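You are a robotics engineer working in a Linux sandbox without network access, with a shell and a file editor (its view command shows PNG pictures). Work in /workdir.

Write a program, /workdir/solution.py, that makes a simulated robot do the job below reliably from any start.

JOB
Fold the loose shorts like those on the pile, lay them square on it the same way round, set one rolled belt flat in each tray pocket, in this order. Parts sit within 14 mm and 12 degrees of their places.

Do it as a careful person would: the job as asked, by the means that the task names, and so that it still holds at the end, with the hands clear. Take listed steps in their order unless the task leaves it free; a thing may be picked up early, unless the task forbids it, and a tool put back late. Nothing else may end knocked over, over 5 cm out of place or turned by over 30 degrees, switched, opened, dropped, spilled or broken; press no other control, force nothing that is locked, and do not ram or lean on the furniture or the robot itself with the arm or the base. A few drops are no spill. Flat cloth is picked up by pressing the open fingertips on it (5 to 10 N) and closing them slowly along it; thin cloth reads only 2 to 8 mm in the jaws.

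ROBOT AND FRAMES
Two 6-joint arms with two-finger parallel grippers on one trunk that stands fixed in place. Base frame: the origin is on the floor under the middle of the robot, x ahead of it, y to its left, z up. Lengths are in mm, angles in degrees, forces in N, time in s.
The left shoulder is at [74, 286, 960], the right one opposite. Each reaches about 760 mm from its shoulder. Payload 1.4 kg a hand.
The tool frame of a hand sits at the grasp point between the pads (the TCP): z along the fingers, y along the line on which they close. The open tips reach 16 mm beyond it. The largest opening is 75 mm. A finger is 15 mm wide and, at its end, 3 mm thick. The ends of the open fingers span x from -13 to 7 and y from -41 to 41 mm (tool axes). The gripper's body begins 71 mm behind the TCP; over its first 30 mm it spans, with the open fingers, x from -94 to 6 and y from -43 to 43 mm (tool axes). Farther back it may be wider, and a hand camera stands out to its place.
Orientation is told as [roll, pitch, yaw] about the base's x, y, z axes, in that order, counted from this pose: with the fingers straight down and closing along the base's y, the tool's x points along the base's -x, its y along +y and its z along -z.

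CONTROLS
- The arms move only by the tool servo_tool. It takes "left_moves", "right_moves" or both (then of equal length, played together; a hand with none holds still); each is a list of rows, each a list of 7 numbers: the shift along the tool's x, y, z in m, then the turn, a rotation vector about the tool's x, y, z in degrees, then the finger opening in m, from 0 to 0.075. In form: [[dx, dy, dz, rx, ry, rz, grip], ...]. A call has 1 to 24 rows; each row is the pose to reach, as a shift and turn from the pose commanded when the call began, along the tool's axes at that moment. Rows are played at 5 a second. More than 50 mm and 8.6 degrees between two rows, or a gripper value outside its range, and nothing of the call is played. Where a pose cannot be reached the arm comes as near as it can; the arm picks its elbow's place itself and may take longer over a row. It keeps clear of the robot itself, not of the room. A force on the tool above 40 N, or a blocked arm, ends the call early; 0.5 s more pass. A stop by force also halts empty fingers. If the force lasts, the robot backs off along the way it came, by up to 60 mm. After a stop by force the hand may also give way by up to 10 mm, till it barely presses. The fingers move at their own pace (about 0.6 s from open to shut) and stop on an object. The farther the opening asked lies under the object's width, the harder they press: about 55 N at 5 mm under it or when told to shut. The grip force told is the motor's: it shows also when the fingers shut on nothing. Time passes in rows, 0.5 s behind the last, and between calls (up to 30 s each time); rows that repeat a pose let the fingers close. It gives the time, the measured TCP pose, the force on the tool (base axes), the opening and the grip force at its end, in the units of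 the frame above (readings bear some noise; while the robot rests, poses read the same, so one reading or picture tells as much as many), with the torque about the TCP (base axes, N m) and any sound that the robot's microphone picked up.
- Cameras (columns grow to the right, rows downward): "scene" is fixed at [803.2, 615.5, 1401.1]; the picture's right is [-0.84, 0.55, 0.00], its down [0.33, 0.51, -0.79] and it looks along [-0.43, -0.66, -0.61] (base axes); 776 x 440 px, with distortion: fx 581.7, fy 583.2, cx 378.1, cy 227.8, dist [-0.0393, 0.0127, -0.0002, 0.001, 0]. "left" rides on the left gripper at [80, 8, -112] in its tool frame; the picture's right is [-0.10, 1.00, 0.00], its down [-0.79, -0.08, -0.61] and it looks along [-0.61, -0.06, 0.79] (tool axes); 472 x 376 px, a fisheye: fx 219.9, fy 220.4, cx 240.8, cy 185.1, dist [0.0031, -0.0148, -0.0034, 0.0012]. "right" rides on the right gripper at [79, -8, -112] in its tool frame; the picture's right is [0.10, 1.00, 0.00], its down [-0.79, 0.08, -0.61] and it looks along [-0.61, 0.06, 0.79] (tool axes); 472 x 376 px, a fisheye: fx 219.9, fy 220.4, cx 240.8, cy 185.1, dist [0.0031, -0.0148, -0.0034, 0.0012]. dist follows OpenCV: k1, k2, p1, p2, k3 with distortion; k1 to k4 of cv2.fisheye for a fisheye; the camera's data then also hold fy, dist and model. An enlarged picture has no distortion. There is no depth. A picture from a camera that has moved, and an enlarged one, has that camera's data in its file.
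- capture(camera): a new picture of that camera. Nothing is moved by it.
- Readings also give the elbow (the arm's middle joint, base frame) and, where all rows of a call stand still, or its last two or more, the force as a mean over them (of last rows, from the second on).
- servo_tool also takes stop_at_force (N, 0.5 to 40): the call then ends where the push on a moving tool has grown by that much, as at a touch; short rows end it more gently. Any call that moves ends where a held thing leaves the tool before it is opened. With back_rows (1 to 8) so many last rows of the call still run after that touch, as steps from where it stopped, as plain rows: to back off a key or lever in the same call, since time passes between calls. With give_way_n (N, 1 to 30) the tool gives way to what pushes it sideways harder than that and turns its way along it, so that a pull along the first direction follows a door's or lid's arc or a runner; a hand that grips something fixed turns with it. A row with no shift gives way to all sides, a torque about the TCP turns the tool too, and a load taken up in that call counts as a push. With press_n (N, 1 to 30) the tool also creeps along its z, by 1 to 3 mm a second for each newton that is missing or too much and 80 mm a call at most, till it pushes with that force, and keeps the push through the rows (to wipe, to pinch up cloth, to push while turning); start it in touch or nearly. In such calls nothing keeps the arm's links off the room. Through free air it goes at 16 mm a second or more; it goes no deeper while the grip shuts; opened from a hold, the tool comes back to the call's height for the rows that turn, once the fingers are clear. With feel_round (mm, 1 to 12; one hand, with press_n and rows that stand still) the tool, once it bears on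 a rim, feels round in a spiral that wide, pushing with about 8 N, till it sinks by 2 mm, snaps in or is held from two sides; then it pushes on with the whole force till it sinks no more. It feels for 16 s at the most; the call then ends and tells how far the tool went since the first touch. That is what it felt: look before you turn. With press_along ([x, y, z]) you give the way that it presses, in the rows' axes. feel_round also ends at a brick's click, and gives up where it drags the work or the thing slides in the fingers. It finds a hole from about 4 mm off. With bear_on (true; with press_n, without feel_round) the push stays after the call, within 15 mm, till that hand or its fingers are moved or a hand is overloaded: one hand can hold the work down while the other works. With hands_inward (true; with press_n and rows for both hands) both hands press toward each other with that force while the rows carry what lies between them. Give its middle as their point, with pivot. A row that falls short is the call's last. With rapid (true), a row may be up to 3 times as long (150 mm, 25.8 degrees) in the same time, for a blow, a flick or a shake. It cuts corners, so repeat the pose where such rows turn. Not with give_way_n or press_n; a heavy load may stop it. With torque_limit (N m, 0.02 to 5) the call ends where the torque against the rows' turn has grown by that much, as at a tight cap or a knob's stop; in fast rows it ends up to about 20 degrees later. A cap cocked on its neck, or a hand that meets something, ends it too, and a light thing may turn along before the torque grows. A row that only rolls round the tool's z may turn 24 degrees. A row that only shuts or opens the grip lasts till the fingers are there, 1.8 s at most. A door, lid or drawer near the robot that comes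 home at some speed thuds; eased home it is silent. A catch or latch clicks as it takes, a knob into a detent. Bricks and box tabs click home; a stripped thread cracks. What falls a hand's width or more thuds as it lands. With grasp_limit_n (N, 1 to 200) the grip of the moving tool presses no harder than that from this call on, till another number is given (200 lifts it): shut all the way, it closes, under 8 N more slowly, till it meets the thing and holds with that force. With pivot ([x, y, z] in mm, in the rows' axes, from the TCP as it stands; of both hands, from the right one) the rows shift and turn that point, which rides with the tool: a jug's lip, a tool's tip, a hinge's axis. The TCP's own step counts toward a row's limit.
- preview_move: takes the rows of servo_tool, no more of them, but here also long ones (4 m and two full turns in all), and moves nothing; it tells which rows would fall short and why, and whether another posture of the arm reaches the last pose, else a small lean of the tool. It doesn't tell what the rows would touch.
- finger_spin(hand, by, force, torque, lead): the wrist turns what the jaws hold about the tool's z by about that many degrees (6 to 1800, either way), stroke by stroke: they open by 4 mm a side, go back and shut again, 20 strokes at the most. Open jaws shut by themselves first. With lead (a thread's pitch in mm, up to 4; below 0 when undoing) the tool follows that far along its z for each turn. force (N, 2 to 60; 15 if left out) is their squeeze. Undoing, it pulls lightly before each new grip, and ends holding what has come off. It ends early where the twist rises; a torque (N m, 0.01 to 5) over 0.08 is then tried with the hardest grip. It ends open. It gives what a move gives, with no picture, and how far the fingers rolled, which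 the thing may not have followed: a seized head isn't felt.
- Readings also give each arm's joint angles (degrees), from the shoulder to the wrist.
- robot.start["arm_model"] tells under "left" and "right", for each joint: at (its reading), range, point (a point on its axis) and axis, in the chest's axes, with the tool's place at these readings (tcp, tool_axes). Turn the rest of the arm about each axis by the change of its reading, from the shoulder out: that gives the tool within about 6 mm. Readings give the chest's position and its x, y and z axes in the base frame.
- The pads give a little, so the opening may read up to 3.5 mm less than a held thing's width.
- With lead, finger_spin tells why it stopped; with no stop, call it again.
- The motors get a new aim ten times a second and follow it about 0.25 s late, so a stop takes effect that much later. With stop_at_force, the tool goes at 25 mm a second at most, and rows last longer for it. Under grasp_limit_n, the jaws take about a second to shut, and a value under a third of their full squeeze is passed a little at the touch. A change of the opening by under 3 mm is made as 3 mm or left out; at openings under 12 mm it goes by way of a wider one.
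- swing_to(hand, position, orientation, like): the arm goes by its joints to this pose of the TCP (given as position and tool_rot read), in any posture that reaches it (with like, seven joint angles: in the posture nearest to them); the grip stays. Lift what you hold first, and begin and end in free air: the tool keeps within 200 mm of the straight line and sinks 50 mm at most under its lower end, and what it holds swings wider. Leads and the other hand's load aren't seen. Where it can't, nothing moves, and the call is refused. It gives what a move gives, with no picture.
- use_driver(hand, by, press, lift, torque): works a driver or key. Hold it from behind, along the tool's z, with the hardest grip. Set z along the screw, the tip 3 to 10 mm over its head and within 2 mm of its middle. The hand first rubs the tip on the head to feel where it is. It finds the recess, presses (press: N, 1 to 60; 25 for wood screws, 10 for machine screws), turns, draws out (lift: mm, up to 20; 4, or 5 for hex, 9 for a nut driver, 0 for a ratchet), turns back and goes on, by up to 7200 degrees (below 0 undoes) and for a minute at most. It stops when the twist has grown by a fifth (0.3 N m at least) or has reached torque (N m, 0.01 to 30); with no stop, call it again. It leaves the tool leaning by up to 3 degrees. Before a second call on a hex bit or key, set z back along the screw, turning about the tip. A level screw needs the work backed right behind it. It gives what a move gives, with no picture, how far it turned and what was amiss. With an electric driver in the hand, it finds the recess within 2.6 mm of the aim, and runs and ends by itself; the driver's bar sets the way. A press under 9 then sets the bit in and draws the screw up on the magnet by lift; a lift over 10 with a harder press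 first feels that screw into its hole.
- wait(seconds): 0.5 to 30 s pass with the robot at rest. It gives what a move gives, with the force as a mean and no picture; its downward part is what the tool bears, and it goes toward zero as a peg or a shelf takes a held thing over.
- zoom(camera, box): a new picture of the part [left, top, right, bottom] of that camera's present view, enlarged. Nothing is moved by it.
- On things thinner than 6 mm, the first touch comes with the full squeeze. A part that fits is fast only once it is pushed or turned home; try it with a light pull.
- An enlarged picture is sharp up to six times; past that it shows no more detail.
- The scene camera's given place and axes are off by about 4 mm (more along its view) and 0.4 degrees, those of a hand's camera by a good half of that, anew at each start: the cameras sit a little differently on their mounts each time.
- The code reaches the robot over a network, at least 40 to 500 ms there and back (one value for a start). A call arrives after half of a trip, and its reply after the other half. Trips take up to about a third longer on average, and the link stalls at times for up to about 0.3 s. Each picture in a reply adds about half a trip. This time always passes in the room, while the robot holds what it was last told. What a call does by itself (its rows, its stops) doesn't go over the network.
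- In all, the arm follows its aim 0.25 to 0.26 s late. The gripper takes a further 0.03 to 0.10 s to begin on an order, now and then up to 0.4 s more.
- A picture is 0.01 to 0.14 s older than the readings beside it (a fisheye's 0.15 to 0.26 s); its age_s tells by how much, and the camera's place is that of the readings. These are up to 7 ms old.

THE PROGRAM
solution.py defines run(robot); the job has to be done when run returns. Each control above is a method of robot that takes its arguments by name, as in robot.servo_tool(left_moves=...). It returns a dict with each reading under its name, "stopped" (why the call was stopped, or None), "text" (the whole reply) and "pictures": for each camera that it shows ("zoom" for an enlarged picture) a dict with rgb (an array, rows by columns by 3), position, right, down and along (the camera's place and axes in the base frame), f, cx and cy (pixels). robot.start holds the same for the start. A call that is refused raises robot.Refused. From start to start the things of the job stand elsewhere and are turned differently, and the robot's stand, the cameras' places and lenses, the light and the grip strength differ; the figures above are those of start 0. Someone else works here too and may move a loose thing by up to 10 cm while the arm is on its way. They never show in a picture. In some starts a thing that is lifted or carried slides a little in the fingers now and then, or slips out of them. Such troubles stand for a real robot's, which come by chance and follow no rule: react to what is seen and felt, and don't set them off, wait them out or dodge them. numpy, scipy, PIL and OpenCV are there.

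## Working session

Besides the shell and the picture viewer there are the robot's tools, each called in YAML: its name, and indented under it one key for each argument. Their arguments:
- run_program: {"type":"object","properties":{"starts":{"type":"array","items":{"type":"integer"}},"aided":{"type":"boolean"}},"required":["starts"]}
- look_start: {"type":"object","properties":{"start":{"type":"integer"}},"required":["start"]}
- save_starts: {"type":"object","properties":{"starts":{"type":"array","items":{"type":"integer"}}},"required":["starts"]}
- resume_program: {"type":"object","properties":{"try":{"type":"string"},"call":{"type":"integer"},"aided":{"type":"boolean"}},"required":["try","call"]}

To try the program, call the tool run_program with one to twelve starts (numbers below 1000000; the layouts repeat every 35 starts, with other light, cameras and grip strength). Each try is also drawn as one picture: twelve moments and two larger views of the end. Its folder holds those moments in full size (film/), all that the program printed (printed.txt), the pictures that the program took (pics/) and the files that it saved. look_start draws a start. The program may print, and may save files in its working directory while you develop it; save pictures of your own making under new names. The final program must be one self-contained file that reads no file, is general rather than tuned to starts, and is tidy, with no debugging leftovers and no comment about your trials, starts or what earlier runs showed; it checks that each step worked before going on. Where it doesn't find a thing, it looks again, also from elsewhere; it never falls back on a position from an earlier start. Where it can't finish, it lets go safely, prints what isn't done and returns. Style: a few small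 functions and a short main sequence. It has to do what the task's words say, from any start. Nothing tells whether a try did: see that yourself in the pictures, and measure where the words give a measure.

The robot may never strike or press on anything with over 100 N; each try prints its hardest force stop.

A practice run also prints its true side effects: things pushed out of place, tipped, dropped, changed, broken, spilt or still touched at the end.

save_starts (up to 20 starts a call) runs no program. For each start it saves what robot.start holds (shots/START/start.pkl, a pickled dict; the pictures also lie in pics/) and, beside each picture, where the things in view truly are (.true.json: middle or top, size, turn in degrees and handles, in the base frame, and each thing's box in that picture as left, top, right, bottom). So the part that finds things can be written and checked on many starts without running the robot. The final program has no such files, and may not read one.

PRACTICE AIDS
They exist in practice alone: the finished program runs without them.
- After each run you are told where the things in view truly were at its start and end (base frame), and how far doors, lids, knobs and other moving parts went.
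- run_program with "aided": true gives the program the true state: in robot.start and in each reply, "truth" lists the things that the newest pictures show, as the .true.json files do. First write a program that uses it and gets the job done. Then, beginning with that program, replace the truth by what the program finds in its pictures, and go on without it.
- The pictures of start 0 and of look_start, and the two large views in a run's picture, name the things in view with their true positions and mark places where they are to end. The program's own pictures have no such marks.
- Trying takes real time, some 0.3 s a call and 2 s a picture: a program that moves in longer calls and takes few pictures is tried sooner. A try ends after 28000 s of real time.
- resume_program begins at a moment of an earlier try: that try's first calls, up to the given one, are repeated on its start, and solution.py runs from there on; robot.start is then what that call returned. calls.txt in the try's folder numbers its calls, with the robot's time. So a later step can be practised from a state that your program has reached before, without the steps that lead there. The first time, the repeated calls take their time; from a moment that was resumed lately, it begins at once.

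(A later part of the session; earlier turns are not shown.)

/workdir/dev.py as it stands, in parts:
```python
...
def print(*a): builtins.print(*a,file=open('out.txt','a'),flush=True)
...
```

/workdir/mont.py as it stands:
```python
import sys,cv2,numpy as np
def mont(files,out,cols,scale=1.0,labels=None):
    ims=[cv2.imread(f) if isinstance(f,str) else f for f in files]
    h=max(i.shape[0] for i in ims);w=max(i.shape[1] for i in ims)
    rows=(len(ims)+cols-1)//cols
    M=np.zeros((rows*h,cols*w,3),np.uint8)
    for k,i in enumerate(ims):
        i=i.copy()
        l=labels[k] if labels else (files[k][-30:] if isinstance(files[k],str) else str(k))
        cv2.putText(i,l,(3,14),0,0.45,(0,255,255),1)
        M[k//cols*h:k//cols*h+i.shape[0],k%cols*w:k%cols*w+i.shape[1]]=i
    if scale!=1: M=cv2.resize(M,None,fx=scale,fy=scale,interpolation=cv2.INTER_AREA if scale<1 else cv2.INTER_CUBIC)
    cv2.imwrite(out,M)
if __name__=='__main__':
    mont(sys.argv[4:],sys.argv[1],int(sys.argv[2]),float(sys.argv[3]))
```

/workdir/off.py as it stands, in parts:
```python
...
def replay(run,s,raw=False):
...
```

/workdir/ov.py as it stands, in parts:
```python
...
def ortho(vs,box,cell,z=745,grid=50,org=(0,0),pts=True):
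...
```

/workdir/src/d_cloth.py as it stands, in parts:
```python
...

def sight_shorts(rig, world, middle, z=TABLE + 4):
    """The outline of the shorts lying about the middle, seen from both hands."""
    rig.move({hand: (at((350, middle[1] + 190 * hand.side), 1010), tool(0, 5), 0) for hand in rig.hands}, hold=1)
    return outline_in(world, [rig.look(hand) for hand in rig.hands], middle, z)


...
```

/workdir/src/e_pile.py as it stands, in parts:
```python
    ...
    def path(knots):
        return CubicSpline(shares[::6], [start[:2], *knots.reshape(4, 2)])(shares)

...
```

```bash
cd /workdir && cat src/e_pile.py; cat dev.py; cat mk.py; cat x6.py
```

```text
# ---------------------------------------------------------------- onto the pile

TRAIL = 220  # from the held corner to the point of a towed packet that never slides sideways


def lie_of(outline):
    """Middle, heading and size of folded shorts that have their folds toward the robot and on the left."""
    middle, heading = middle_of(outline), 0
    for side in (90, 180, 90, 180):
        slants = []
        for side in (heading + 90, heading + 180):
            first, last = (rim(outline, middle + s * way(side + 90), side) for s in (-85, 85))
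            slants.append(wrap(heading_of(last - first) - side - 90))
        heading += np.mean(slants)
    axes = turn('z', heading)[:2, :2]
    low, high = (outline @ axes).min(0), (outline @ axes).max(0)
    return at(axes @ (low + high) / 2), heading, high - low


def folded_outline(rig, world, middle, z):
    """The outline of folded shorts, seen from above by the left hand."""
    sideways = way(rig.left.bearing(middle) + 90)
    views = [overlook(rig, rig.left, at(middle + s * sideways, z), 350) for s in (-80, 80)]
    return outline_in(world, views, middle, z)


def trail(path, heading):
    """The headings that a towed packet takes along the path of its held corner."""
    headings = [heading]
    for step in np.diff(path, axis=0):
        share = np.degrees(np.hypot(*step) / TRAIL)
        middle = headings[-1] + share / 2 * np.sin(np.radians(heading_of(step) - headings[-1]))
        headings.append(headings[-1] + share * np.sin(np.radians(heading_of(step) - middle)))
    return np.array(headings)


def plan_tow(hand, start, heading, goal, final):
    """A path for the held corner, with the headings, that brings the packet to the goal at the final heading."""
    shares = np.linspace(0, 1, 25)

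    def path(knots):
        return CubicSpline(shares[::6], [start[:2], *knots.reshape(4, 2)])(shares)

    def misses(knots):
        points = path(knots)
        headings, steps = trail(points, heading), np.diff(points, axis=0).T
        steering, lengths = wrap(heading_of(steps) - headings[:-1]), np.hypot(*steps)
        middle_miss = points[-1] - goal[:2] - 180 * (way(headings[-1]) - way(final))[:2]
        return np.r_[middle_miss, 3 * (headings[-1] - final), (0.01 + 0.03 * shares[1:] ** 2) * steering,
                     0.5 * np.maximum(abs(steering) - 60, 0), 0.03 * lengths, 0.2 * np.diff(lengths),
                     2 * np.maximum(np.hypot(*(points - hand.base[:2]).T) - 756, 0)]

    lead = apart(start, goal) / 3 * way(final)[:2]
    guess = [start[:2] + (goal - start)[:2] * s - 4 * s * (1 - s) * lead for s in (0.25, 0.5, 0.75, 1)]
    points = path(least_squares(misses, np.ravel(guess), max_nfev=60).x)
    return points, trail(points, heading)


def leaned(hand, point, rotation):
    """The pose with the fingertips at the point, leaned outward as far as the reach needs."""
    outward = way(hand.bearing(point))
    lean = np.degrees(np.arctan2(rotation[:, 2] @ outward, -rotation[2, 2]))
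    rotation = spin(np.cross(outward, UP) * max(0, hand.tilt_for(point, -90) - lean)) @ rotation
    return point - 10 * rotation[:, 2], rotation


def packet_turn(rig, world, expected):
    return expected


def stack(rig, world):
    """The left hand tows the folded shorts onto the pile by their near left corner."""
    hand = rig.left
    rig.rest(rig.right)
    place, facing, _ = lie_of(folded_outline(rig, world, world.pile, PILE_TOP - 8))
    outline = folded_outline(rig, world, world.packet, TABLE + 14)
    middle, heading, size = lie_of(outline)
    for inset in range(35, 90, 5):
        edge = rim(outline, middle + (size[1] / 2 - inset) * way(heading + 90), heading + 180)
        goal = place + turn('z', facing - heading) @ (edge + 12 * way(heading) - middle)
        if hand.radius(goal) < 740:
            break
    rotation = lean_on(heading + 78, -1, 30, 5)
    rig.swing(hand, hand.posture(at(edge, 930), rotation))
    if not scoop(rig, {hand: (edge, rotation)}, 75, 6, push=0):
        raise Trouble('the folded shorts could not be taken up')
    pull = heading + heading_of((-119, 150 - inset))
    point, turned = edge + 12 * way(heading), 0
    packet_turn(rig, world, 0)
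    for rest in (430, 280, 160, 60, 0):
        points, headings = plan_tow(hand, point, pull + turned, goal, pull + facing - heading)
        left = np.r_[np.cumsum(np.hypot(*np.diff(points, axis=0).T)[::-1])[::-1], 0]
        leg = [i for i in range(1, len(points)) if left[i] >= rest]
        if leg:
            leg = leg[::-int(np.ceil(24 / left[-2]))][::-1]
            path = [leaned(hand, at(points[i], np.interp(left[i], [0, 80], [PILE_TOP + 22, PILE_TOP + 36])),
                           turn('z', headings[i] - pull) @ rotation) for i in leg]
            rig.move({hand: path}, step=45, hold=1, load=0.7)
            rig.settle(hand, within=4 if rest else 2)
            point, turned = points[leg[-1]], packet_turn(rig, world, headings[leg[-1]] - pull)
    rig.move({hand: (hand.goal[0] - 8 * UP, None)}, load=0)
    rig.move({hand: (None, None, 45)}, rows=2, hold=1)
    clear = hand.goal[0] - 50 * hand.goal[1][:, 2] - 20 * way(facing)
    rig.move({hand: [(clear, None), (clear + 80 * UP, None)]})
    hand.trim = np.zeros(3)
    rig.rest(rig.right)
    return lie_of(folded_outline(rig, world, world.pile, PILE_TOP))


# ======== development wrapper
import pickle,time,traceback
np.set_printoptions(precision=1,suppress=True,linewidth=200)
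import builtins
def print(*a): builtins.print(*a,file=open('out.txt','a'),flush=True)
LOG=[];STATES=[];NOW={'t':0};T0=time.time()
_call,_look=Rig.call,Rig.look
def call(s,control,**a):
    r=_call(s,control,**a);NOW['t']=r.get('time_s',NOW['t']);NOW['r']=r
    ex=[l[:170] for l in r['text'].split('\n') if l and not l.startswith(('left_','right_','chest','time_s','left joints','right joints','truth','stops so far','hardest','stopped in'))] if control in('servo_tool','swing_to') else []
    if ex or r.get('stopped'): print('   !!',NOW['t'],control,r.get('stopped'),ex)
    return r
def look(s,hand=None,box=None):
    v=_look(s,hand,box);r=NOW['r'];pic=dict(r['pictures']['zoom' if box else v.name])
    import sys;f=sys._getframe(1);tag=f.f_code.co_name+'<'+f.f_back.f_code.co_name
    e=dict(pic=pic,cam=v.name,q=v.q,opening=v.opening,truth=r.get('truth'),t=NOW['t'],tag=tag,cal=(s.left.errors,s.right.errors,s.mounts,s.wood),pose={h.name:h.pose() for h in s.hands})
    pic['rgb']=cv2.imencode('.png',pic['rgb'])[1]
    LOG.append(e);open('log.pkl','ab').write(pickle.dumps(e));v.truth=r.get('truth');v.index=len(LOG)-1
    return v
Rig.call,Rig.look=call,look
def say(rig,tag,*hs):
    for h in hs or rig.hands:
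        p,R=h.pose();print(f"{tag} t={NOW['t']} {h.name[0]} p={p} e={p-h.goal[0]} re={twist(R@h.goal[1].T)} w={h.width} q={h.q.astype(int)}")
def mark(rig,world,name):
    st=dict(hands=[h.__dict__ for h in rig.hands],mounts=rig.mounts,wood=rig.wood,scores=rig.scores,world=world.__dict__)
    STATES.append((name,NOW['t'],pickle.dumps(st)));pickle.dump(STATES,open('states.pkl','wb'));print('==',name,'t',NOW['t'],'real',int(time.time()-T0))
def restore(robot):
    import zlib,base64
    st=pickle.loads(zlib.decompress(base64.b64decode(STATE)));rig=Rig.__new__(Rig);rig.robot=robot;rig.mounts=st['mounts'];rig.wood=st['wood'];rig.scores=st['scores']
    rig.left,rig.right=rig.hands=tuple(Hand.__new__(Hand) for _ in 'lr')
    for h,d in zip(rig.hands,st['hands']): h.__dict__=d
    world=World();world.__dict__.update(st['world']);return rig,world
def steps(robot,*fs):
    rig,world=restore(robot) if STATE else (Rig(robot),World())
    names=[f.__name__ for f in fs]
    try:
        for f in fs[names.index(FROM) if FROM in names else 0:]:
            mark(rig,world,f.__name__);f(rig,world)
        mark(rig,world,'end')
    except Exception: print(traceback.format_exc()[-1500:]);builtins.print(traceback.format_exc()[-150:])
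    rig.look()
def traced(name,after=None):
    f=globals()[name]
    def g(*a,**k):
        r=f(*a,**k)
        short=lambda x: x.name if isinstance(x,Hand) else '' if isinstance(x,(Rig,World,View)) else 'R' if getattr(x,'shape',0)==(3,3) else '..' if getattr(x,'size',0)>24 else '('+' '.join(map(short,x))+')' if isinstance(x,(tuple,list)) else '{'+' '.join(short(k)+':'+short(v) for k,v in x.items())+'}' if isinstance(x,dict) else f'{x:.1f}' if isinstance(x,float) else str(x)
        print(f"{NOW['t']:.0f} {name}",short(a),'->',short(r))
        if after: after(*a)
        return r
    globals()[name]=g
def scene(rig,p,size):
    "enlarged scene picture round a point"
    v=View(rig,None,SCENE[0]);c=v.pixels(np.array(p,float));r=size/2*v.focus[0]/np.linalg.norm(v.eye-p);H,W=v.rgb.shape[:2]
    return rig.look(None,[int(max(0,c[0]-r*1.3)),int(max(0,c[1]-r*.8)),int(min(W,c[0]+r*1.3)),int(min(H,c[1]+r*.8))])
SCENE=[]
_steps=steps
def steps(robot,*fs):
    SCENE.append(robot.capture(camera='scene')['pictures']['scene']);_steps(robot,*fs)
def cloth_truth(*vs):
    for v in vs:
        for t in v.truth or []:
            if 'own_corners' in t: return np.array(t['own_corners'])
def widths(rig,*a): print('      w',rig.left.width,rig.right.width)
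#!/usr/bin/env python3
# mk.py exp.py [run stage]
import sys,glob,pickle,zlib,base64
st=fr=None
if len(sys.argv)>2:
    R=glob.glob(f'runs/{sys.argv[2]}*')[0];calls=[l.split() for l in open(R+'/calls.txt')];fr=sys.argv[3]
    S=[s for s in pickle.load(open(R+'/states.pkl','rb')) if s[0]==fr][-1];st=base64.b64encode(zlib.compress(S[2])).decode()
    print(R,'call',max([int(l[0]) for l in calls if float(l[1])<=S[1]+0.05]),'t',S[1])
    if len(sys.argv)>4: fr=sys.argv[4]
src='\n\n'.join(open(f).read() for f in sorted(glob.glob('src/[a-z]_*.py')))
open('solution.py','w').write(src if sys.argv[1]=='final' else src+open('dev.py').read()+f'STATE={st!r}\nFROM={fr!r}\n'+open(sys.argv[1]).read())
for n in 'rim corner lie_of'.split(): pass
for n in 'lie_of'.split(): traced(n)
for n in 'pinch flip scoop'.split(): traced(n,widths)
REF={}
def shorts_truth(*vs):
    for v in vs:
        for t in v.truth or []:
            if 'own_corners' in t: return t
def packet_turn(rig,world,expected):
    g=rig.left.pose()[0]+10*rig.left.pose()[1][:,2];vs=[scene(rig,g+[90,-130,-40],520),rig.look(rig.left)]
    if rig.left.bearing(g)>15:
        p=at((400,np.clip(world.pile[1]-640,-130,170)),1130)
        rig.move({rig.right:(p,tool(heading_of(world.pile-p)-8,48))},hold=1);vs.append(rig.look(rig.right))
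    t=shorts_truth(*vs);m=np.mean(t['own_corners']+[t['neck']]*2,axis=0);a=heading_of(m-g)
    REF.setdefault('a',a);a=wrap(a-REF['a'])
    print('turn',round(expected,1),round(a,1),'grip',g,'w',rig.left.width,'d',round(apart(m,g)));say(rig,'',rig.left)
    return a
def see(name):
    def f(rig,world):
        t=shorts_truth(scene(rig,world.waist-[230,100,0],620))
        if t: print(name,(np.array(t['own_corners']+[t['neck']])-world.waist).astype(int).tolist(),t['lies_open'],t['top_z'])
    f.__name__=name;f.__code__=f.__code__.replace(co_name=name);return f
def ending(rig,world):
    rig.rest(rig.left);v=scene(rig,world.pile,480)
    for t in v.truth:
        if 'shorts' in t['name']: print({k:t[k] for k in t if k!='box'})
def run(robot): steps(robot,survey,find_cloth,clear_table,hang_up,draw_out,catch_corner,lay_out,carry_hem,see('hem'),carry_waist,see('waist'),smooth,see('smoothed'),fold_across,see('folded'),stack,ending,fill_tray)
```

```bash
cd /workdir && cat src/b_things.py src/c_parts.py
```

```text
# ---------------------------------------------------------------- belts and tray in pictures

BELT_TOP = TABLE + 36
TRAY_BOX = np.array([[x, y, z] for x in (-75, 75) for y in (-75, 75) for z in (TABLE, TABLE + 22)])
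COMPASS = np.array([way(a)[:2] for a in range(0, 360, 10)])


class Grid:
    """A map of part of the table: rows run along x, columns along y."""

    def __init__(self, x_range, y_range, cell):
        self.origin, self.cell = np.array([x_range[0], y_range[0]], float), cell
        self.x, self.y = np.meshgrid(np.arange(*x_range, cell), np.arange(*y_range, cell), indexing='ij')

    def sample(self, view, z):
        """The view's colours on a level plane, and where it sees that plane."""
        pixels = view.pixels(np.dstack([self.x, self.y, 0 * self.x + z])).astype(np.float32)
        maps = [cv2.remap(plane.astype(np.float32), pixels, None, cv2.INTER_LINEAR) for plane in view.colours()]
        steep = np.hypot(self.x - view.eye[0], self.y - view.eye[1]) < 2.6 * (view.eye[2] - z)
        return (*maps, view.clear(pixels) & steep)

    def points(self, cells):
        """Table coordinates of (column, row) cells."""
        return np.asarray(cells, float)[..., ::-1] * self.cell + self.origin

    def cells(self, points):
        return np.round((np.asarray(points)[..., :2] - self.origin) / self.cell)[..., ::-1].astype(np.int32)

    def fill(self, polygon):
        return cv2.fillPoly(np.zeros(self.x.shape, np.uint8), [self.cells(polygon)], 1) > 0

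    def clearance(self, free):
        return cv2.distanceTransform(np.pad(free, 1).astype(np.uint8), cv2.DIST_L2, 5)[1:-1, 1:-1] * self.cell


BENCH = Grid((100, 1000), (-900, 1200), 2.0)


def outlines(mask, least=0):
    found = cv2.findContours(mask.astype(np.uint8), cv2.RETR_EXTERNAL, cv2.CHAIN_APPROX_NONE)[0]
    return [contour[:, 0] for contour in found if cv2.contourArea(contour) >= least]


def disc(radius):
    x, y = np.ogrid[-int(radius):int(radius) + 1, -int(radius):int(radius) + 1]
    return (np.hypot(x, y) <= radius + 0.3).astype(np.uint8)


def closed(mask, radius):
    return cv2.morphologyEx(mask.astype(np.uint8), cv2.MORPH_CLOSE, disc(radius)) > 0


def opened(mask, radius):
    return cv2.morphologyEx(mask.astype(np.uint8), cv2.MORPH_OPEN, disc(radius)) > 0


def ring_mean(plane, inner, outer):
    x, y = np.ogrid[-outer:outer + 1, -outer:outer + 1]
    ring = ((np.hypot(x, y) >= inner) & (np.hypot(x, y) <= outer)).astype(np.float32)
    return cv2.filter2D(plane.astype(np.float32), -1, ring / ring.sum())


def find_belts(view, top=BELT_TOP):
    """The tops of the belts that lie flat: olive rings round a dark hole."""
    light, red, yellow, seen = BENCH.sample(view, top)
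    olive = (red < -0.07) & (yellow - red > 0.04) & (light < -0.15) & seen
    hole = ring_mean(light, 6, 10) - ring_mean(light, 0, 3)
    share = ring_mean(olive, 5, 10)
    scores = np.where((share > 0.8) & (ring_mean(olive, 17, 19) < 0.5) & (hole > 0.15), hole + 4 * share, 0)
    tops = []
    while scores.max() > 0:
        peak = np.unravel_index(scores.argmax(), scores.shape)
        near = tuple(slice(max(0, i - 4), i + 5) for i in peak)
        weights = np.maximum(hole[near] - hole[near].max() / 2, 0)
        tops.append(at([np.average(grid[near], weights=weights) for grid in (BENCH.x, BENCH.y)], top))
        scores[np.hypot(BENCH.x - tops[-1][0], BENCH.y - tops[-1][1]) < 45] = 0
    return tops


def fit_tray(view, outline):
    """Middle and heading of a tray whose silhouette is the outline, or None."""
    level = TRAY_BOX[:, 2].mean()
    seen = view.on_plane(outline, level)[:, :2]
    middle, size, angle = cv2.minAreaRect(seen.astype(np.float32))
    if min(size) < 110 or max(size) > 280:
        return None

    def misses(x):
        rays = TRAY_BOX @ turn('z', x[2]).T * [x[3], x[3], 1] + at(x, 0) - view.eye
        cast = view.eye + rays * (level - view.eye[2]) / rays[:, 2:]
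        hidden = (cast[:, :2] @ COMPASS.T).max(0) - (seen @ COMPASS.T).max(0)
        return np.r_[np.where(hidden > 0, 2 * np.log1p(abs(hidden) / 2), hidden), 60 * (x[3] - 1)]

    fit = least_squares(misses, [*middle, angle, 1], x_scale=[1, 1, 1, 0.01], loss='soft_l1', max_nfev=25)
    good = abs(fit.x[3] - 1) < 0.18 and np.percentile(abs(fit.fun), 70) < 3.5
    return (at(fit.x, level), fit.x[2]) if good and 100 < fit.x[0] < 950 else None


def find_trays(view):
    """The tray as [(middle, heading)] if the picture shows it whole."""
    _, red, yellow = view.colours()
    hulls = [cv2.convexHull(outline)[:, 0] for outline in outlines(closed((red > 0.2) & (yellow > -0.05), 2), 200)]
    fits = [fit_tray(view, hull) for hull in hulls if view.clear(hull).all() and view.rays(hull)[:, 2].max() < -0.3]
    return [fit for fit in fits if fit]


def gather(points, radius):
    """Middles of the clusters of points, the fullest first."""
    points, middles = np.array(points).reshape(-1, 3), []
    while len(points):
        near = np.linalg.norm(points[:, None] - points, axis=2) < radius
        middles.append(np.median(points[near[near.sum(1).argmax()]], axis=0))
        points = points[np.linalg.norm(points - middles[-1], axis=1) > max(radius, 40)]
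    return middles


# ---------------------------------------------------------------- calibration

POSTURES = [(-39, -20, 150, -8, 47, -86), (-16, -15, 99, 31, 84, -83), (22, 7, 122, -4, 96, -76),
            (31, 3, 90, 72, 110, -47), (-8, 49, 44, 81, 82, -105), (-27, 29, 76, 79, 87, 7),
            (14, 47, 51, 54, 111, 38), (28, 0, 106, 54, 131, 75), (7, -2, 148, -28, 110, 100),
            (6, 2, 103, 70, 88, 86), (-41, 13, 78, 58, 42, 53)]
ARM_SPREAD = [0.6, 0.8, 0.8, 2.5, 2.5, 2.5, 0.001, 0.05, 0.05, 0.15, 0.3, 0.3, 2.5, 2, 2.5]
SPREADS = np.array(2 * ARM_SPREAD + 2 * [0.25, 0.25, 0.25, 2, 2, 2] + [0.3, 0.3, 0.3, 4, 4, 6])


def set_errors(rig, scores):
    """Share out the errors, given in units of their spreads. Straight ahead, an arm is read almost truly."""
    rig.scores, values = scores, scores * SPREADS
    for hand, own in zip(rig.hands, values[:30].reshape(2, 15)):
        ahead = np.array([0, 25, 75, 80, 90, 0])
        moved = hand.forward(ahead + own[:6])[0] - hand.forward(ahead)[0]
        hand.errors = np.r_[own[:12], own[12:] - moved[:3, 3]]
    rig.mounts = dict(zip(('left', 'right', 'scene'), values[30:].reshape(3, 6)))


def sightings(views, marks, gate):
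    """(view, index of the mark, ray in the camera's axes) for each belt or tray seen near a mark."""
    for view, points in views:
        for point in points:
            index = np.linalg.norm(marks - point, axis=1).argmin()
            if np.linalg.norm(marks[index] - point) < gate:
                ray = (point - view.eye) @ view.axes
                yield view, index, ray / np.linalg.norm(ray)


def robust_fit(misses, x, weights, scale):
    """Gauss-Newton on rows of misses, heeding outliers less; weights hold x near zero."""
    for _ in range(3):
        miss = misses(x)
        slopes = np.stack([(misses(x + 1e-3 * unit) - miss) / 1e-3 for unit in np.eye(len(x))], -1)
        step = np.zeros(len(x))
        for _ in range(15):
            trust = 1 / (1 + ((miss + slopes @ step) ** 2).sum(1) / scale ** 2)
            normal = np.einsum('n,nki,nkj->ij', trust, slopes, slopes, optimize=True) + np.diag(weights)
            step = -np.linalg.solve(normal, np.einsum('n,nki,nk->i', trust, slopes, miss) + weights * x)
        x = x + step
    return x


def adjust(rig, marks, seen, scale):
    """Fit the errors of the arms and cameras, and the marks, to the sightings."""
    groups = []
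    for hand in (*rig.hands, None):
        own = [(view.told, view.q, index, ray) for view, index, ray in seen if view.hand is hand]
        groups += [(hand, *map(np.array, zip(*own)))] if own else []

    def misses(x):
        set_errors(rig, x[:48])
        places, parts = marks + x[48:].reshape(-1, 2) @ np.eye(2, 3), []
        for hand, told, q, index, rays in groups:
            mount = rig.mounts[hand.name if hand else 'scene']
            poses = told @ frame(mount[3:], spin(mount[:3]))
            poses = hand.correction(q) @ poses if hand else poses
            local = ((places[index] - poses[:, :3, 3])[:, None] @ poses[:, :3, :3])[:, 0]
            parts.append((local / np.linalg.norm(local, axis=1)[:, None] - rays) / 0.003)
        return np.vstack(parts)

    loose = np.zeros(2 * len(marks))
    x = robust_fit(misses, np.r_[rig.scores, loose], np.r_[np.ones(48), loose + 1e-5], scale)
    set_errors(rig, x[:48])
    return marks + x[48:].reshape(-1, 2) @ np.eye(2, 3)


def fit_views(rig, views, passes):
    """Adjust in passes of (gate, scale); gives the belts' places."""
    for gate, scale in passes:
        belts = [find_belts(view) for view in views]
        trays = [[middle for middle, _ in find_trays(view)] for view in views]
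        trusted = 1 if gate > 40 and len(belts[0]) >= 3 else len(views)
        marks = np.array(gather(sum(belts[:trusted], []), gate / 2)[:4] + gather(sum(trays, []), gate)[:1])
        if len(marks) < 3:
            raise Trouble('the belts and the tray were not found')
        seen = list(sightings(zip(views, map(list.__add__, belts, trays)), marks, gate))
        marks = adjust(rig, marks, seen, scale)
        for view in views:
            view.correct()
    return [mark for mark in marks if mark[2] == BELT_TOP]


def tour(rig, hand, middle):
    """Pictures of the things from many postures of one arm."""
    facing = np.clip(hand.bearing(middle), -50, 50) * hand.axes[0, 2]
    views = [rig.look(hand) for posture in POSTURES if rig.swing(hand, np.add(posture, [facing, 0, 0, 0, 0, 0]))]
    rig.rest(hand)
    return views
# ---------------------------------------------------------------- the table

CORNERS = np.array([[1, 1, 0], [1, -1, 0], [-1, -1, 0], [-1, 1, 0]])
SEAM = np.array([[30, 215], [-100, 245], [-180, 278], [-330, 325], [-480, 325]])  # from the waist's middle, with room
CAMERA = np.array([80, 0, -112])  # in the tool frame
REACHES = (655, 690)  # from an arm's base to a belt: with ease, and at most


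class World:
    """What is known of the table and the things on it."""
    belts = tray = home = edge = free = waist = None


def square(middle, heading, half):
    return at(middle) + half * CORNERS @ turn('z', heading).T


def distances(point):
    return np.hypot(BENCH.x - point[0], BENCH.y - point[1])


def cheapest(costs, allowed, z):
    best = np.unravel_index(np.where(allowed, costs, np.inf).argmin(), costs.shape)
    return np.array([BENCH.x[best], BENCH.y[best], z])


def aim(hand, point, distance):
    """A pose with the fingers pointing at the point, from as nearly above as the arm gets."""
    rotations = [tool(hand.bearing(point), tilt) for tilt in range(10, 70, 5)]
    poses = [(point - distance * rotation[:, 2], rotation) for rotation in rotations]
    return next((pose for pose in poses if hand.shortfall(*pose) < 3), None) or aim(
        hand, at(hand.base + 0.9 * (point - hand.base), point[2]), distance)


def peek(rig, hand, point, distance=170):
    rig.move({hand: aim(hand, point, distance)}, hold=1)
    return rig.look(hand)


def search(rig, point, distances):
    """Views of a point from the right hand, then of the table from the scene camera and from the hand."""
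    for distance in distances:
        yield peek(rig, rig.right, point, distance)
    rig.rest(*rig.hands)
    yield rig.look()
    for y in (-500, -300, -100, 100):
        yield peek(rig, rig.right, at((520, y)), 330)


def vote(views, z, test):
    """Where on a level plane most views, the nearer ones counting more, pass a colour test."""
    passed = total = 1e-30
    for view in views:
        *colours, seen = BENCH.sample(view, z)
        weight = seen * (1 if view.hand else 16) / np.hypot(distances(view.eye), view.eye[2] - z) ** 4
        passed, total = passed + weight * test(*colours), total + weight
    return (passed - 1e-30) / total


def is_wood(light, red, yellow):
    return (red + yellow > -0.13) & (red < 0.09) & (abs(yellow) < 0.13) & (light > -0.6)


def is_cloth(light, red, yellow):
    """Clearly bluer than grey, or a paler sheen right beside that."""
    blue = -red - yellow
    typical = np.median(np.r_[blue[(blue > 0.52) & (light > -1.6)], 0.65])
    sure = opened((cv2.blur(blue, (3, 3)) > 0.75 * typical) & (yellow < -0.15), 2)
    return (cv2.dilate(sure.astype(np.uint8), disc(4)) > 0) & (blue > 0.45 * typical)


def sight_tray(views, near):
    """The tray's middle and heading; of its four like headings, the one nearest to near."""
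    trays = [tray for view in views for tray in find_trays(view)]
    if not trays:
        return None
    middle = gather([place for place, _ in trays], 10)[0]
    turns = [heading for place, heading in trays if apart(place, middle) < 15]
    heading = np.degrees(np.angle(np.exp(4j * np.radians(turns)).sum())) / 4
    return middle, near + wrap(heading - near, 90)


def map_table(world, views):
    """Where the table is free, or will be once the belts, the tray and the heap are moved."""
    wood = vote(views, TABLE + 8, is_wood) > 0.6
    rows = wood[:, (BENCH.y[0] > -200) & (BENCH.y[0] < 500)].mean(1)
    world.edge = BENCH.x[np.argmax(rows > 0.5), 0]
    cloth = opened(vote(views, TABLE + 8, is_cloth) > 0.3, 10)
    loose = BENCH.fill(square(*world.tray, 90)) | (BENCH.clearance(~cloth) < 40)
    for belt in world.belts:
        loose |= distances(belt) < 45
    taken = ~(wood | loose) & (BENCH.x > world.edge + 20)
    taken &= opened(taken, 4) | (BENCH.clearance(~loose) > 30)
    taken = cv2.morphologyEx(taken.astype(np.uint8), cv2.MORPH_CLOSE, np.ones((1, 71), np.uint8))
    world.free = ~closed(taken, 12) & (BENCH.x > world.edge + 20) & (BENCH.y > BENCH.y.min())


def survey(rig, world):
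    """Calibrate the arms and cameras on the belts and the tray, and map the table."""
    rig.move({hand: (None, None, 0) for hand in rig.hands})
    rig.rest(*rig.hands)
    views = [rig.look()]
    things = find_belts(views[0]) + [middle for middle, _ in find_trays(views[0])]
    middle = np.median(things, axis=0) if things else at((500, 0))
    for hand in rig.hands[::-1]:
        views += tour(rig, hand, middle)
    for y in (middle[1] - 250, -650):
        place = np.array([400, y, 1080])
        rig.move({rig.right: (place, tool(rig.right.bearing(place), 0))})
        views.append(rig.look(rig.right))
    world.belts = fit_views(rig, views, [(70, 8), (24, 3), (14, 1.5)])
    world.tray = world.home = sight_tray(views, 0)
    if len(world.belts) < 4 or not world.tray:
        raise Trouble('the four belts and the tray were not all found')
    map_table(world, views)


def filling_place(hand, world):
    """Where the tray can be filled: at home, or a straight push short of it. Gives the push too."""
    middle, heading = world.home
    pushes = sorted(heading + 90 * np.arange(-2, 3), key=lambda push: abs(wrap(push - hand.bearing(middle))))[:2]
    for reach, short, push in product(REACHES, [0, *range(20, 200, 5)], pushes):
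        place = middle - short * way(push)
        if (max(map(hand.radius, square(place, heading, 36))) < reach + 12 * (short == 0)
                and (short == 0 or world.free[BENCH.fill(square(place, heading, 80))].all())):
            return place, push
    raise Trouble('the tray stands out of reach')


def tray_spot(hand, world, area):
    """Where the tray can wait beside the area, or None."""
    if not area[BENCH.fill(square(*world.tray, 78))].any():
        return world.tray
    room = cv2.erode((world.free & ~area).astype(np.uint8), np.ones((81, 81), np.uint8)) > 0
    room &= (abs(BENCH.y - world.waist[1] + 350) < 150) & (distances(hand.base) < 715)
    if room.any():
        costs = distances(hand.base) - 5 * np.minimum(BENCH.clearance(room), 16)
        return cheapest(costs, room, TABLE), world.tray[1] - wrap(world.tray[1], 90)


def belt_spots(hand, world, barred, reach):
    """Where the belts in the barred part of the table can wait outside it, or None."""
    radii, room = distances(hand.base), BENCH.clearance(world.free)
    beside = BENCH.clearance(~barred)
    usable = (room > 50) & (beside > 30) & (radii > 280) & (radii < reach)
    places, spots = list(world.belts), {}
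    for i in sorted(range(4), key=lambda i: hand.radius(places[i])):
        if beside[tuple(BENCH.cells(places[i])[::-1])] < 26:
            allowed = usable & np.all([distances(place) > 82 for place in places[:i] + places[i + 1:]], axis=0)
            if not allowed.any():
                return None
            places[i] = spots[i] = cheapest(radii - 0.4 * BENCH.y - 5 * np.minimum(room, 68), allowed, BELT_TOP)
    return spots


def lay_area(waist, margin=0):
    """The table that the spread shorts take up, with a margin on their right for the hand."""
    right = SEAM * [1, -1] - margin * np.outer([0.4, 0.6, 1, 1, 1], [0, 1])
    return BENCH.fill(np.r_[SEAM, right[::-1]] + waist[:2])


def plan_table(hand, world):
    """Choose where the shorts are spread out. Gives the waiting places of the tray and the belts."""
    fixed = ~world.free & (BENCH.x > world.edge + 110)
    for y in range(-60, 201, 10):
        world.waist = at((max(680, world.edge + 425), y))
        if (lay_area(world.waist, 70) & fixed & (BENCH.y < y)).sum() < 25:
            break
    trays = [world.home, (filling_place(hand, world)[0], world.home[1])]
    for margin, reach in product((70, 45, 20, 0), REACHES):
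        spot = tray_spot(hand, world, lay_area(world.waist, margin))
        if spot:
            barred = np.any([BENCH.fill(square(*tray, 92)) for tray in trays + [spot]], axis=0)
            barred |= lay_area(world.waist, margin + 20) | (BENCH.y > world.waist[1])
            spots = belt_spots(hand, world, barred, reach)
            if spots is not None:
                return spot, spots
    raise Trouble('there is no room to spread out the shorts')


# ---------------------------------------------------------------- handling the belts and the tray

def strain(hand, world, pose):
    """Zero for a pose in reach that keeps the hand off the robot's base and its camera off the things."""
    camera, wrist = pose[0] + pose[1] @ CAMERA, pose[0] - 200 * pose[1][:, 2]
    crowded = camera[2] < TABLE + 58 and (any(apart(belt, camera) < 60 for belt in world.belts)
                                          or not world.free[distances(camera) < 35].all())
    return (max(0, hand.shortfall(*pose) - 2) + max(0, 205 - min(wrist[0], camera[0]))
            + max(0, TABLE + (58 if crowded else 20) - camera[2]))


def lower(rig, hand, pose, opening=None):
    """Come down on a pose from straight above."""
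    position, rotation = pose
    ready = rig.move({hand: [(position + 65 * UP, rotation, opening), (position + 24 * UP, None)]}, hold=1)
    if ready:
        rig.settle(hand, within=1.5)
    return ready and rig.move({hand: pose}, rows=3, hold=1)


def rise(rig, hand, height=65, opening=None):
    """Open or shut the fingers, then go straight up."""
    if opening is not None:
        rig.move({hand: (None, None, opening)})
    risen = rig.move({hand: (hand.goal[0] + height * UP, None)}, rows=3)
    hand.trim = np.zeros(3)
    return risen


def sight_belt(rig, world, index):
    """Look for one belt from above its last known place, then from farther off."""
    others = world.belts[:index] + world.belts[index + 1:]
    for view in search(rig, world.belts[index], (170, 320)):
        found = [belt for belt in find_belts(view) if all(apart(belt, other) > 30 for other in others)]
        if found:
            return min(found, key=lambda belt: apart(belt, world.belts[index]))
    raise Trouble('a belt was lost from sight')


def belt_grip(hand, world, top, tilt):
    """(strain, pose) of the easiest grip on a flat belt at that tilt."""
    grips = []
    for swing in (0, -45, 45, -90, 90):
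        heading = hand.bearing(top) + swing
        pose = tips_at(top + 5 * way(heading) - 15 * UP, tool(heading, tilt))
        grips.append((strain(hand, world, pose) + abs(swing) / 45, pose))
        if grips[0][0] == 0 or hand.radius(top) > 400:
            break
    return min(grips, key=lambda grip: grip[0])


def belt_poses(hand, world, start, goal):
    """Poses for taking a belt and setting it down, as like in tilt as can be."""
    tilts = np.arange(0, 56, 5)
    picks, places = ([belt_grip(hand, world, top, tilt) for tilt in tilts] for top in (start, goal))
    costs = [[3 * (pick[0] + place[0]) for place in places] for pick in picks]
    costs += abs(tilts[:, None] - tilts) + 0.1 * abs(tilts - 30)
    i, j = np.unravel_index(costs.argmin(), costs.shape)
    return picks[i][1], places[j][1]


def carry_belt(rig, hand, world, index, goal):
    """One try at setting a belt down with its top at the goal."""
    pick, place = belt_poses(hand, world, world.belts[index], goal)
    held = lower(rig, hand, pick, 75) and rise(rig, hand, opening=0) and 46 < hand.width < 62
    if held:
        held = lower(rig, hand, place) and 46 < hand.width < 62
        world.belts[index] = goal if held else at(hand.pose()[0], BELT_TOP)
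    rise(rig, hand, opening=63 if held else 75)
    if not held:
        rig.rest(hand)


def hand_over(rig, world, index):
    """The left hand brings a belt to free table that the right hand reaches easily."""
    room = BENCH.clearance(world.free & ~BENCH.fill(square(*world.tray, 90)))
    for other in world.belts:
        room = np.minimum(room, distances(other) - 30)
    reaches = np.maximum(distances(rig.left.base), distances(rig.right.base))
    rig.rest(rig.right)
    carry_belt(rig, rig.left, world, index, cheapest(reaches, (room > 70) & (BENCH.x > 400), BELT_TOP))
    rig.rest(rig.left)


def bring_belt(rig, world, index, goal):
    """Find a belt afresh and, unless it is at the goal, try once to carry it there. Tells whether it was."""
    for _ in range(2):
        known, world.belts[index] = world.belts[index], sight_belt(rig, world, index)
        if apart(world.belts[index], known) < 40:
            break
    if goal[2] == BELT_TOP and apart(world.belts[index], goal) < 12:
        return True
    if rig.right.radius(world.belts[index]) > REACHES[1]:
        hand_over(rig, world, index)
    else:
        carry_belt(rig, rig.right, world, index, goal)
    return False


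def check_tray(rig, world):
    """Look for the tray from above its last known place, then from elsewhere. Gives the view."""
    for view in search(rig, world.tray[0], (300, 380)):
        tray = sight_tray([view], world.tray[1])
        if tray:
            world.tray = tray
            return view
    raise Trouble('the tray was lost from sight')


def tray_poses(hand, world, goal):
    """Poses for holding the tray by a wall or a divider, where it stands and at the goal."""
    options = []
    for quarter in range(0, 360, 90):
        if abs(wrap(world.tray[1] + quarter - hand.bearing(world.tray[0]))) < 70:
            for side, tilt in product((0, 73, -73), range(25, 56, 5)):
                poses = [tips_at(at(middle, TABLE + 10) + turn('z', heading + quarter) @ [-38, side, 0],
                                 tool(heading + quarter, tilt)) for middle, heading in (world.tray, goal)]
                options.append((sum(strain(hand, world, pose) for pose in poses) + abs(side) / 40 + tilt / 50, poses))
    return min(options, key=lambda option: option[0])[1]


def move_tray(rig, world, goal):
    """Carry the empty tray till it is seen at the goal."""
    hand = rig.right
    for _ in range(6):
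        check_tray(rig, world)
        if apart(world.tray[0], goal[0]) < 8 and abs(world.tray[1] - goal[1]) < 5:
            return
        pick, place = tray_poses(hand, world, goal)
        held = lower(rig, hand, pick, 34) and rise(rig, hand, opening=0) and hand.width > 0.5
        if held:
            held = lower(rig, hand, place)
            world.tray = at(goal[0] + hand.pose()[0] - place[0]), goal[1]
        rise(rig, hand, opening=30)
        if not held:
            rig.rest(hand)
    raise Trouble('the tray could not be moved')


def push_tray(rig, world, heading):
    """Slide the filled tray along the heading to its home, with the open fingers on its near wall."""
    hand, ends = rig.right, [world.tray[0] - 95 * way(heading), world.home[0] - 80 * way(heading)]
    options = [[tips_at(at(end, TABLE + 6), tool(heading, tilt)) for end in ends] for tilt in range(25, 56, 5)]
    start, end = min(options, key=lambda poses: sum(strain(hand, world, pose) for pose in poses))
    if lower(rig, hand, start, 75) and rig.move({hand: end}, step=10, hold=1):
        rig.settle(hand)
        rig.move({hand: (end[0] - 15 * way(heading), None)}, rows=2)
        world.tray = world.home
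    rise(rig, hand)


def clear_table(rig, world):
    """Set the belts and the tray aside, to make room for the shorts."""
    spot, spots = plan_table(rig.right, world)
    for index, goal in spots.items():
        if not any(bring_belt(rig, world, index, goal) for _ in range(6)):
            raise Trouble('a belt could not be set aside')
    if spot is not world.tray:
        move_tray(rig, world, spot)
    rig.rest(rig.right)


def check_pockets(rig, world):
    """Look at the tray. Gives its empty pockets and the indices of the belts that are in none."""
    found = find_belts(check_tray(rig, world), BELT_TOP + 4)
    pockets = [at(pocket, BELT_TOP + 4) for pocket in square(*world.tray, 36)]
    seated = [pocket for pocket in pockets if any(abs(turn('z', -world.tray[1]) @ (belt - pocket)).max() < 10 for belt in found)]
    gaps = np.reshape([apart(belt, pocket) for belt in world.belts for pocket in seated], (4, -1))
    matches = dict(zip(*linear_sum_assignment(gaps)))
    for index, pocket in matches.items():
        world.belts[index] = seated[pocket]
    return [pocket for pocket in pockets if not any(pocket is other for other in seated)], set(range(4)) - set(matches)


def fill_tray(rig, world):
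    """Bring the tray back and set a belt in each pocket, the far ones first."""
    hand, pushes = rig.right, 0
    place, heading = filling_place(hand, world)
    move_tray(rig, world, (place, world.home[1]))
    for _ in range(14):
        empty, loose = check_pockets(rig, world)
        if empty:
            index = max(loose, key=lambda i: (apart(world.belts[i], world.tray[0]) < 110, hand.radius(world.belts[i])))
            bring_belt(rig, world, index, max(empty, key=hand.radius))
        elif (world.home[0] - world.tray[0]) @ way(heading) > 12 and pushes < 2:
            push_tray(rig, world, heading)
            pushes += 1
        else:
            return rig.rest(hand)
    raise Trouble('not every pocket has its belt')
```

```bash
cd /workdir && ls runs | tail -30; ls runs/064_start5; cat runs/064_start5/out.txt | head -80; cat sv.py tv.py off.py ov.py
```

```text
060_start0
060_start14
060_start18
060_start2
060_start30
060_start5
061_start0
061_start14
061_start18
061_start2
061_start30
061_start5
062_start0
062_start14
062_start18
062_start2
062_start30
062_start5
063_start14
063_start18
063_start2
063_start30
063_start5
063_start9
064_start14
064_start18
064_start2
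064_start30
064_start5
064_start9
calls.txt
film
film.png
log.pkl
out.txt
pics
printed.txt
solution.py
states.pkl
== survey t 0 real 0
== find_cloth t 96.5 real 97
== clear_table t 133.1 real 117
== hang_up t 297.0 real 285
336 pinch ( left [583.4  55.1 740. ] R 36) -> True
      w 2.3 30.2
== draw_out t 342.3 real 468
== catch_corner t 350.1 real 520
376 pinch ( right [377.6 -39.6 740. ] R 36) -> True
      w 2.3 2.6
== lay_out t 376.1 real 727
== carry_hem t 393.3 real 822
424 pinch ( left [300. 168. 740.] R 36) -> True
      w 2.3 0.0
440 flip ( left [ 300.  -338.5  740. ] R 170) -> True
      w 25.2 0.0
== hem t 439.9 real 966
hem [[-373, -264, 13], [-434, -300, 15], [17, -184, 10], [-157, 62, 9], [11, -14, 5]] 0.49 787.0
== carry_waist t 441.3 real 968
477 pinch ( right [536.6 -23.5 740. ] R 40) -> True
      w 0.0 3.9
487 flip ( right [ 682. -240.  740.] R 110) -> True
      w 0.0 25.0
== waist t 486.6 real 1099
waist [[-375, -259, 11], [-435, -299, 15], [19, -186, 9], [1, -164, 40], [15, -21, 11]] 0.43 790.0
== smooth t 488.0 real 1104
== smoothed t 522.9 real 1192
smoothed [[-382, -324, 29], [-434, -300, 15], [19, -186, 9], [-4, -181, 42], [16, -23, 12]] 0.45 788.0
== fold_across t 524.3 real 1198
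546 scoop ( {left:([ 449.1 -111.6  740. ] R) right:([ 464.9 -337.8  740. ] R)} 52 13) -> False
      w 3.9 1.8
Traceback (most recent call last):
  File "solution.py", line 1412, in steps
    mark(rig,world,f.__name__);f(rig,world)
                               ~^^^^^^^^^^^
  File "solution.py", line 1246, in fold_across
    raise Trouble('the folded length could not be taken up')
<run_path>.Trouble: the folded length could not be taken up

# sv.py run starts tags [scale]: raw pictures with true corners
from off import *
run=sys.argv[1];S=list(map(int,sys.argv[2].split(',')));tags=sys.argv[3].split(',');ims=[];lab=[]
for s in S:
    rig,V=replay(run,s)
    for tag in tags:
        W=[v for v in V if tag in v.e['tag']];im=np.zeros((300,400,3),np.uint8)
        if W:
            v=W[-1];im=(255*(v.rgb[...,::-1]/255.)**.8).astype(np.uint8).copy()
            for t in v.truth or []:
                for k,q in enumerate(t.get('own_corners',[])): cv2.circle(im,tuple(map(int,v.pixels(q))),3,[(0,0,255),(0,255,0),(0,255,255),(255,0,255)][k],-1)
            k=min(1,472/im.shape[1]*(1.25 if not v.hand else 1));im=cv2.resize(im,None,fx=k,fy=k,interpolation=cv2.INTER_AREA)
        ims.append(im);lab.append(f'{s} {tag}')
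mont(ims,'v/a.png',len(tags) if len(tags)>2 else 3*len(tags) if len(tags)==1 else 4,float(sys.argv[4]) if len(sys.argv)>4 else .8,lab)
# tv.py run starts tagfilter : ortho mosaics of the logged pairs
from off import *
run=sys.argv[1];S=list(map(int,sys.argv[2].split(',')));tags=sys.argv[3].split(',');box=eval(sys.argv[4]) if len(sys.argv)>4 else (160,800,-400,520);cell=float(sys.argv[5]) if len(sys.argv)>5 else 2.4
def ortho(vs,box,cell,z=745):
    G=Grid(box[:2],box[2:],cell);acc=np.zeros((*G.x.shape,3));W=np.full(G.x.shape,1e-30)
    for v in vs:
        px=v.pixels(np.dstack([G.x,G.y,0*G.x+z])).astype(np.float32)
        im=cv2.remap(v.rgb[...,::-1].copy(),px,None,cv2.INTER_CUBIC)/np.exp(v.rig.wood[v.name][::-1])*[150,180,205]
        w=v.clear(px)*(500/np.hypot(np.hypot(G.x-v.eye[0],G.y-v.eye[1]),v.eye[2]-z))**16;acc+=im*w[...,None];W+=w
    im=np.clip(255*(np.maximum(acc/W[...,None],0)/255)**.8,0,255).astype(np.uint8)
    for v in vs[-1:]:
        for t in v.truth or []:
            for k,q in enumerate(t.get('own_corners',[])): cv2.circle(im,tuple(map(int,G.cells(np.array(q)))),2,[(0,0,255),(0,255,0),(0,255,255),(255,0,255)][k],-1)
    return im[::-1,::-1].copy()
ims=[];lab=[]
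for s in S:
    rig,V=replay(run,s)
    for tag in tags:
        W=[v for v in V if tag in v.e['tag']][-2:]
        ims.append(ortho(W,box,cell));lab.append(f'{s} {tag}')
mont(ims,'v/a.png',len(tags) if len(tags)>1 else 3,1,lab)
# offline helpers
import glob,pickle,json,sys,numpy as np,cv2
from mont import mont
np.set_printoptions(precision=2,suppress=True,linewidth=200)
exec(''.join(open(f).read()+'\n\n' for f in sorted(glob.glob('/workdir/src/[a-y]_*.py'))))
class Fake:
    class Refused(Exception): pass
    def __init__(s,start): s.start=start
def start(s):
    d=pickle.load(open(f'/workdir/shots/{s}/start.pkl','rb'));rig=Rig(Fake(d));V={}
    for h in (rig.left,rig.right,None):
        n=h.name if h else 'scene';V[n]=View(rig,h,d['pictures'][n]);rig.wood[n]=V[n].wood_colour()
    return rig,V
def entries(R):
    L=[];f=open(R+'/log.pkl','rb')
    while True:
        try: L.append(pickle.load(f))
        except Exception: return L
def replay(run,s,raw=False):
    R=glob.glob(f'/workdir/runs/{run}*_start{s}')[0];L=entries(R)
    d=pickle.load(open(f'/workdir/shots/{s%35}/start.pkl','rb'));rig=Rig(Fake(d));V=[]
    try:
        st=pickle.loads(pickle.load(open(R+'/states.pkl','rb'))[0][2])
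        for h,dd in zip(rig.hands,st['hands']): h.__dict__.update(dd)
    except Exception as e: print(e)
    for e in L:
        h={'left':rig.left,'right':rig.right,'scene':None}[e['cam']];e['pic']['rgb']=cv2.imdecode(e['pic']['rgb'],1)
        if not raw: rig.left.errors,rig.right.errors,rig.mounts,_=e['cal']
        rig.wood=e['cal'][3]
        if h: h.q,h.width=e['q'],e['opening']
        v=View(rig,h,e['pic']);v.truth=e['truth'];v.e=e;V.append(v)
    return rig,V
def truths(V,name): return np.array(list({tuple(t['centre']) for v in V for t in v.truth or [] if t['name']==name}))
def dry(hand,path,step=30):
    "worst shortfall, worst joint step and postures along a path of poses"
    pts=[(np.array(p,float),r,0,0) for p,r in path];q=hand.posture(*pts[0][:2]);worst=jump=0;qs=[q.astype(int).tolist()]
    for a,b in zip(pts,pts[1:]):
        n=int(np.ceil(max(1,np.linalg.norm(b[0]-a[0])/step,np.linalg.norm(twist(a[1].T@b[1]))/7.8)))
        for i in range(n):
            p,r,*_=between(a,b,(i+1)/n);q2=hand.solve(p,r,q);P=hand.forward(q2)[0]
            worst=max(worst,np.linalg.norm(P[:3,3]-p)+np.linalg.norm(twist(r@P[:3,:3].T)));jump=max(jump,abs(q2-q).max());q=q2
        qs.append(q.astype(int).tolist())
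    return int(worst),int(jump),qs
from off import *
def ortho(vs,box,cell,z=745,grid=50,org=(0,0),pts=True):
    G=Grid(box[:2],box[2:],cell);acc=np.zeros((*G.x.shape,3));W=np.full(G.x.shape,1e-30)
    for v in vs:
        px=v.pixels(np.dstack([G.x,G.y,0*G.x+z])).astype(np.float32)
        im=cv2.remap(v.rgb[...,::-1].copy(),px,None,cv2.INTER_CUBIC)/np.exp(v.rig.wood[v.name][::-1])*[150,180,205]
        w=v.clear(px)*(500/np.hypot(np.hypot(G.x-v.eye[0],G.y-v.eye[1]),v.eye[2]-z))**16;acc+=im*w[...,None];W+=w
    im=np.clip(255*(np.maximum(acc/W[...,None],0)/255)**.7,0,255).astype(np.uint8)
    if grid:
        for x in np.arange(-1500,1500,grid):
            for y in np.arange(-1500,1500,grid): cv2.circle(im,tuple(map(int,G.cells(np.array([x+org[0],y+org[1]])))),2 if x==y==0 else 1,(255,255,255) if x%100==0==y%100 else (0,0,0),-1)
    for v in vs[-1:] if pts else []:
        for t in v.truth or []:
            for k,q in enumerate(t.get('own_corners',[])): cv2.circle(im,tuple(map(int,G.cells(np.array(q)))),2,[(0,0,255),(0,255,0),(0,255,255),(255,0,255)][k],-1)
    return im[::-1,::-1].copy()
```

View /workdir/start0/pics/000_scene.png

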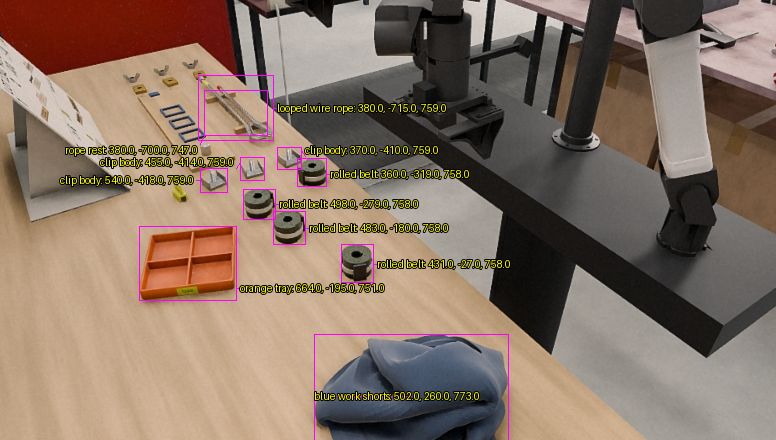

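```bash
cd /workdir && python3 - <<'E'
from ov import *
for s in (5,2,30):
    rig,V=replay('064',s)
    print(s,[(i,v.e['tag'],v.name) for i,v in enumerate(V) if i>len(V)-16])
E
python3 - <<'E'
import sys;sys.path.insert(0,'/workdir')
import os;os.chdir('/workdir')
from ov import *
ims=[];lab=[]
for s in (5,2,30,9):
    rig,V=replay('064',s)
    W=[v for v in V if 'sight_shorts' in v.e['tag'] or 'listcomp' in v.e['tag']]
    W=[v for v in V if v.e['t']>0 and 'carry_hem' in v.e['tag']][-2:]
    if not W: continue
    ims.append(ortho(W,(140,800,-420,560),1.6));lab.append(str(s))
mont(ims,'v/a.png',2,1,lab)
E
```

```text
5 [(40, 'peek<search', 'right'), (41, 'overlook<find_tab', 'left'), (42, 'overlook<find_tab', 'left'), (43, 'find_loose_corner<catch_corner', 'right'), (44, 'sight_shorts<carry_hem', 'left'), (45, 'sight_shorts<carry_hem', 'right'), (46, 'scene<hem', 'scene'), (47, 'sight_shorts<carry_waist', 'left'), (48, 'sight_shorts<carry_waist', 'right'), (49, 'overlook<carry_waist', 'right'), (50, 'scene<waist', 'scene'), (51, 'scene<smoothed', 'scene'), (52, 'sight_shorts<fold_across', 'left'), (53, 'sight_shorts<fold_across', 'right'), (54, 'steps<steps', 'scene')]
2 [(42, 'peek<search', 'right'), (43, 'overlook<find_tab', 'left'), (44, 'overlook<find_tab', 'left'), (45, 'find_loose_corner<catch_corner', 'right'), (46, 'sight_shorts<carry_hem', 'left'), (47, 'sight_shorts<carry_hem', 'right'), (48, 'scene<hem', 'scene'), (49, 'sight_shorts<carry_waist', 'left'), (50, 'sight_shorts<carry_waist', 'right'), (51, 'overlook<carry_waist', 'right'), (52, 'scene<waist', 'scene'), (53, 'scene<smoothed', 'scene'), (54, 'sight_shorts<fold_across', 'left'), (55, 'sight_shorts<fold_across', 'right'), (56, 'steps<steps', 'scene')]
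30 [(33, 'peek<search', 'right'), (34, 'peek<search', 'right'), (35, 'peek<search', 'right'), (36, 'peek<search', 'right'), (37, 'peek<search', 'right'), (38, 'peek<search', 'right'), (39, 'peek<search', 'right'), (40, 'peek<search', 'right'), (41, 'peek<search', 'right'), (42, 'overlook<find_tab', 'left'), (43, 'overlook<find_tab', 'left'), (44, 'find_loose_corner<catch_corner', 'right'), (45, 'sight_shorts<carry_hem', 'left'), (46, 'sight_shorts<carry_hem', 'right'), (47, 'steps<steps', 'scene')]
```

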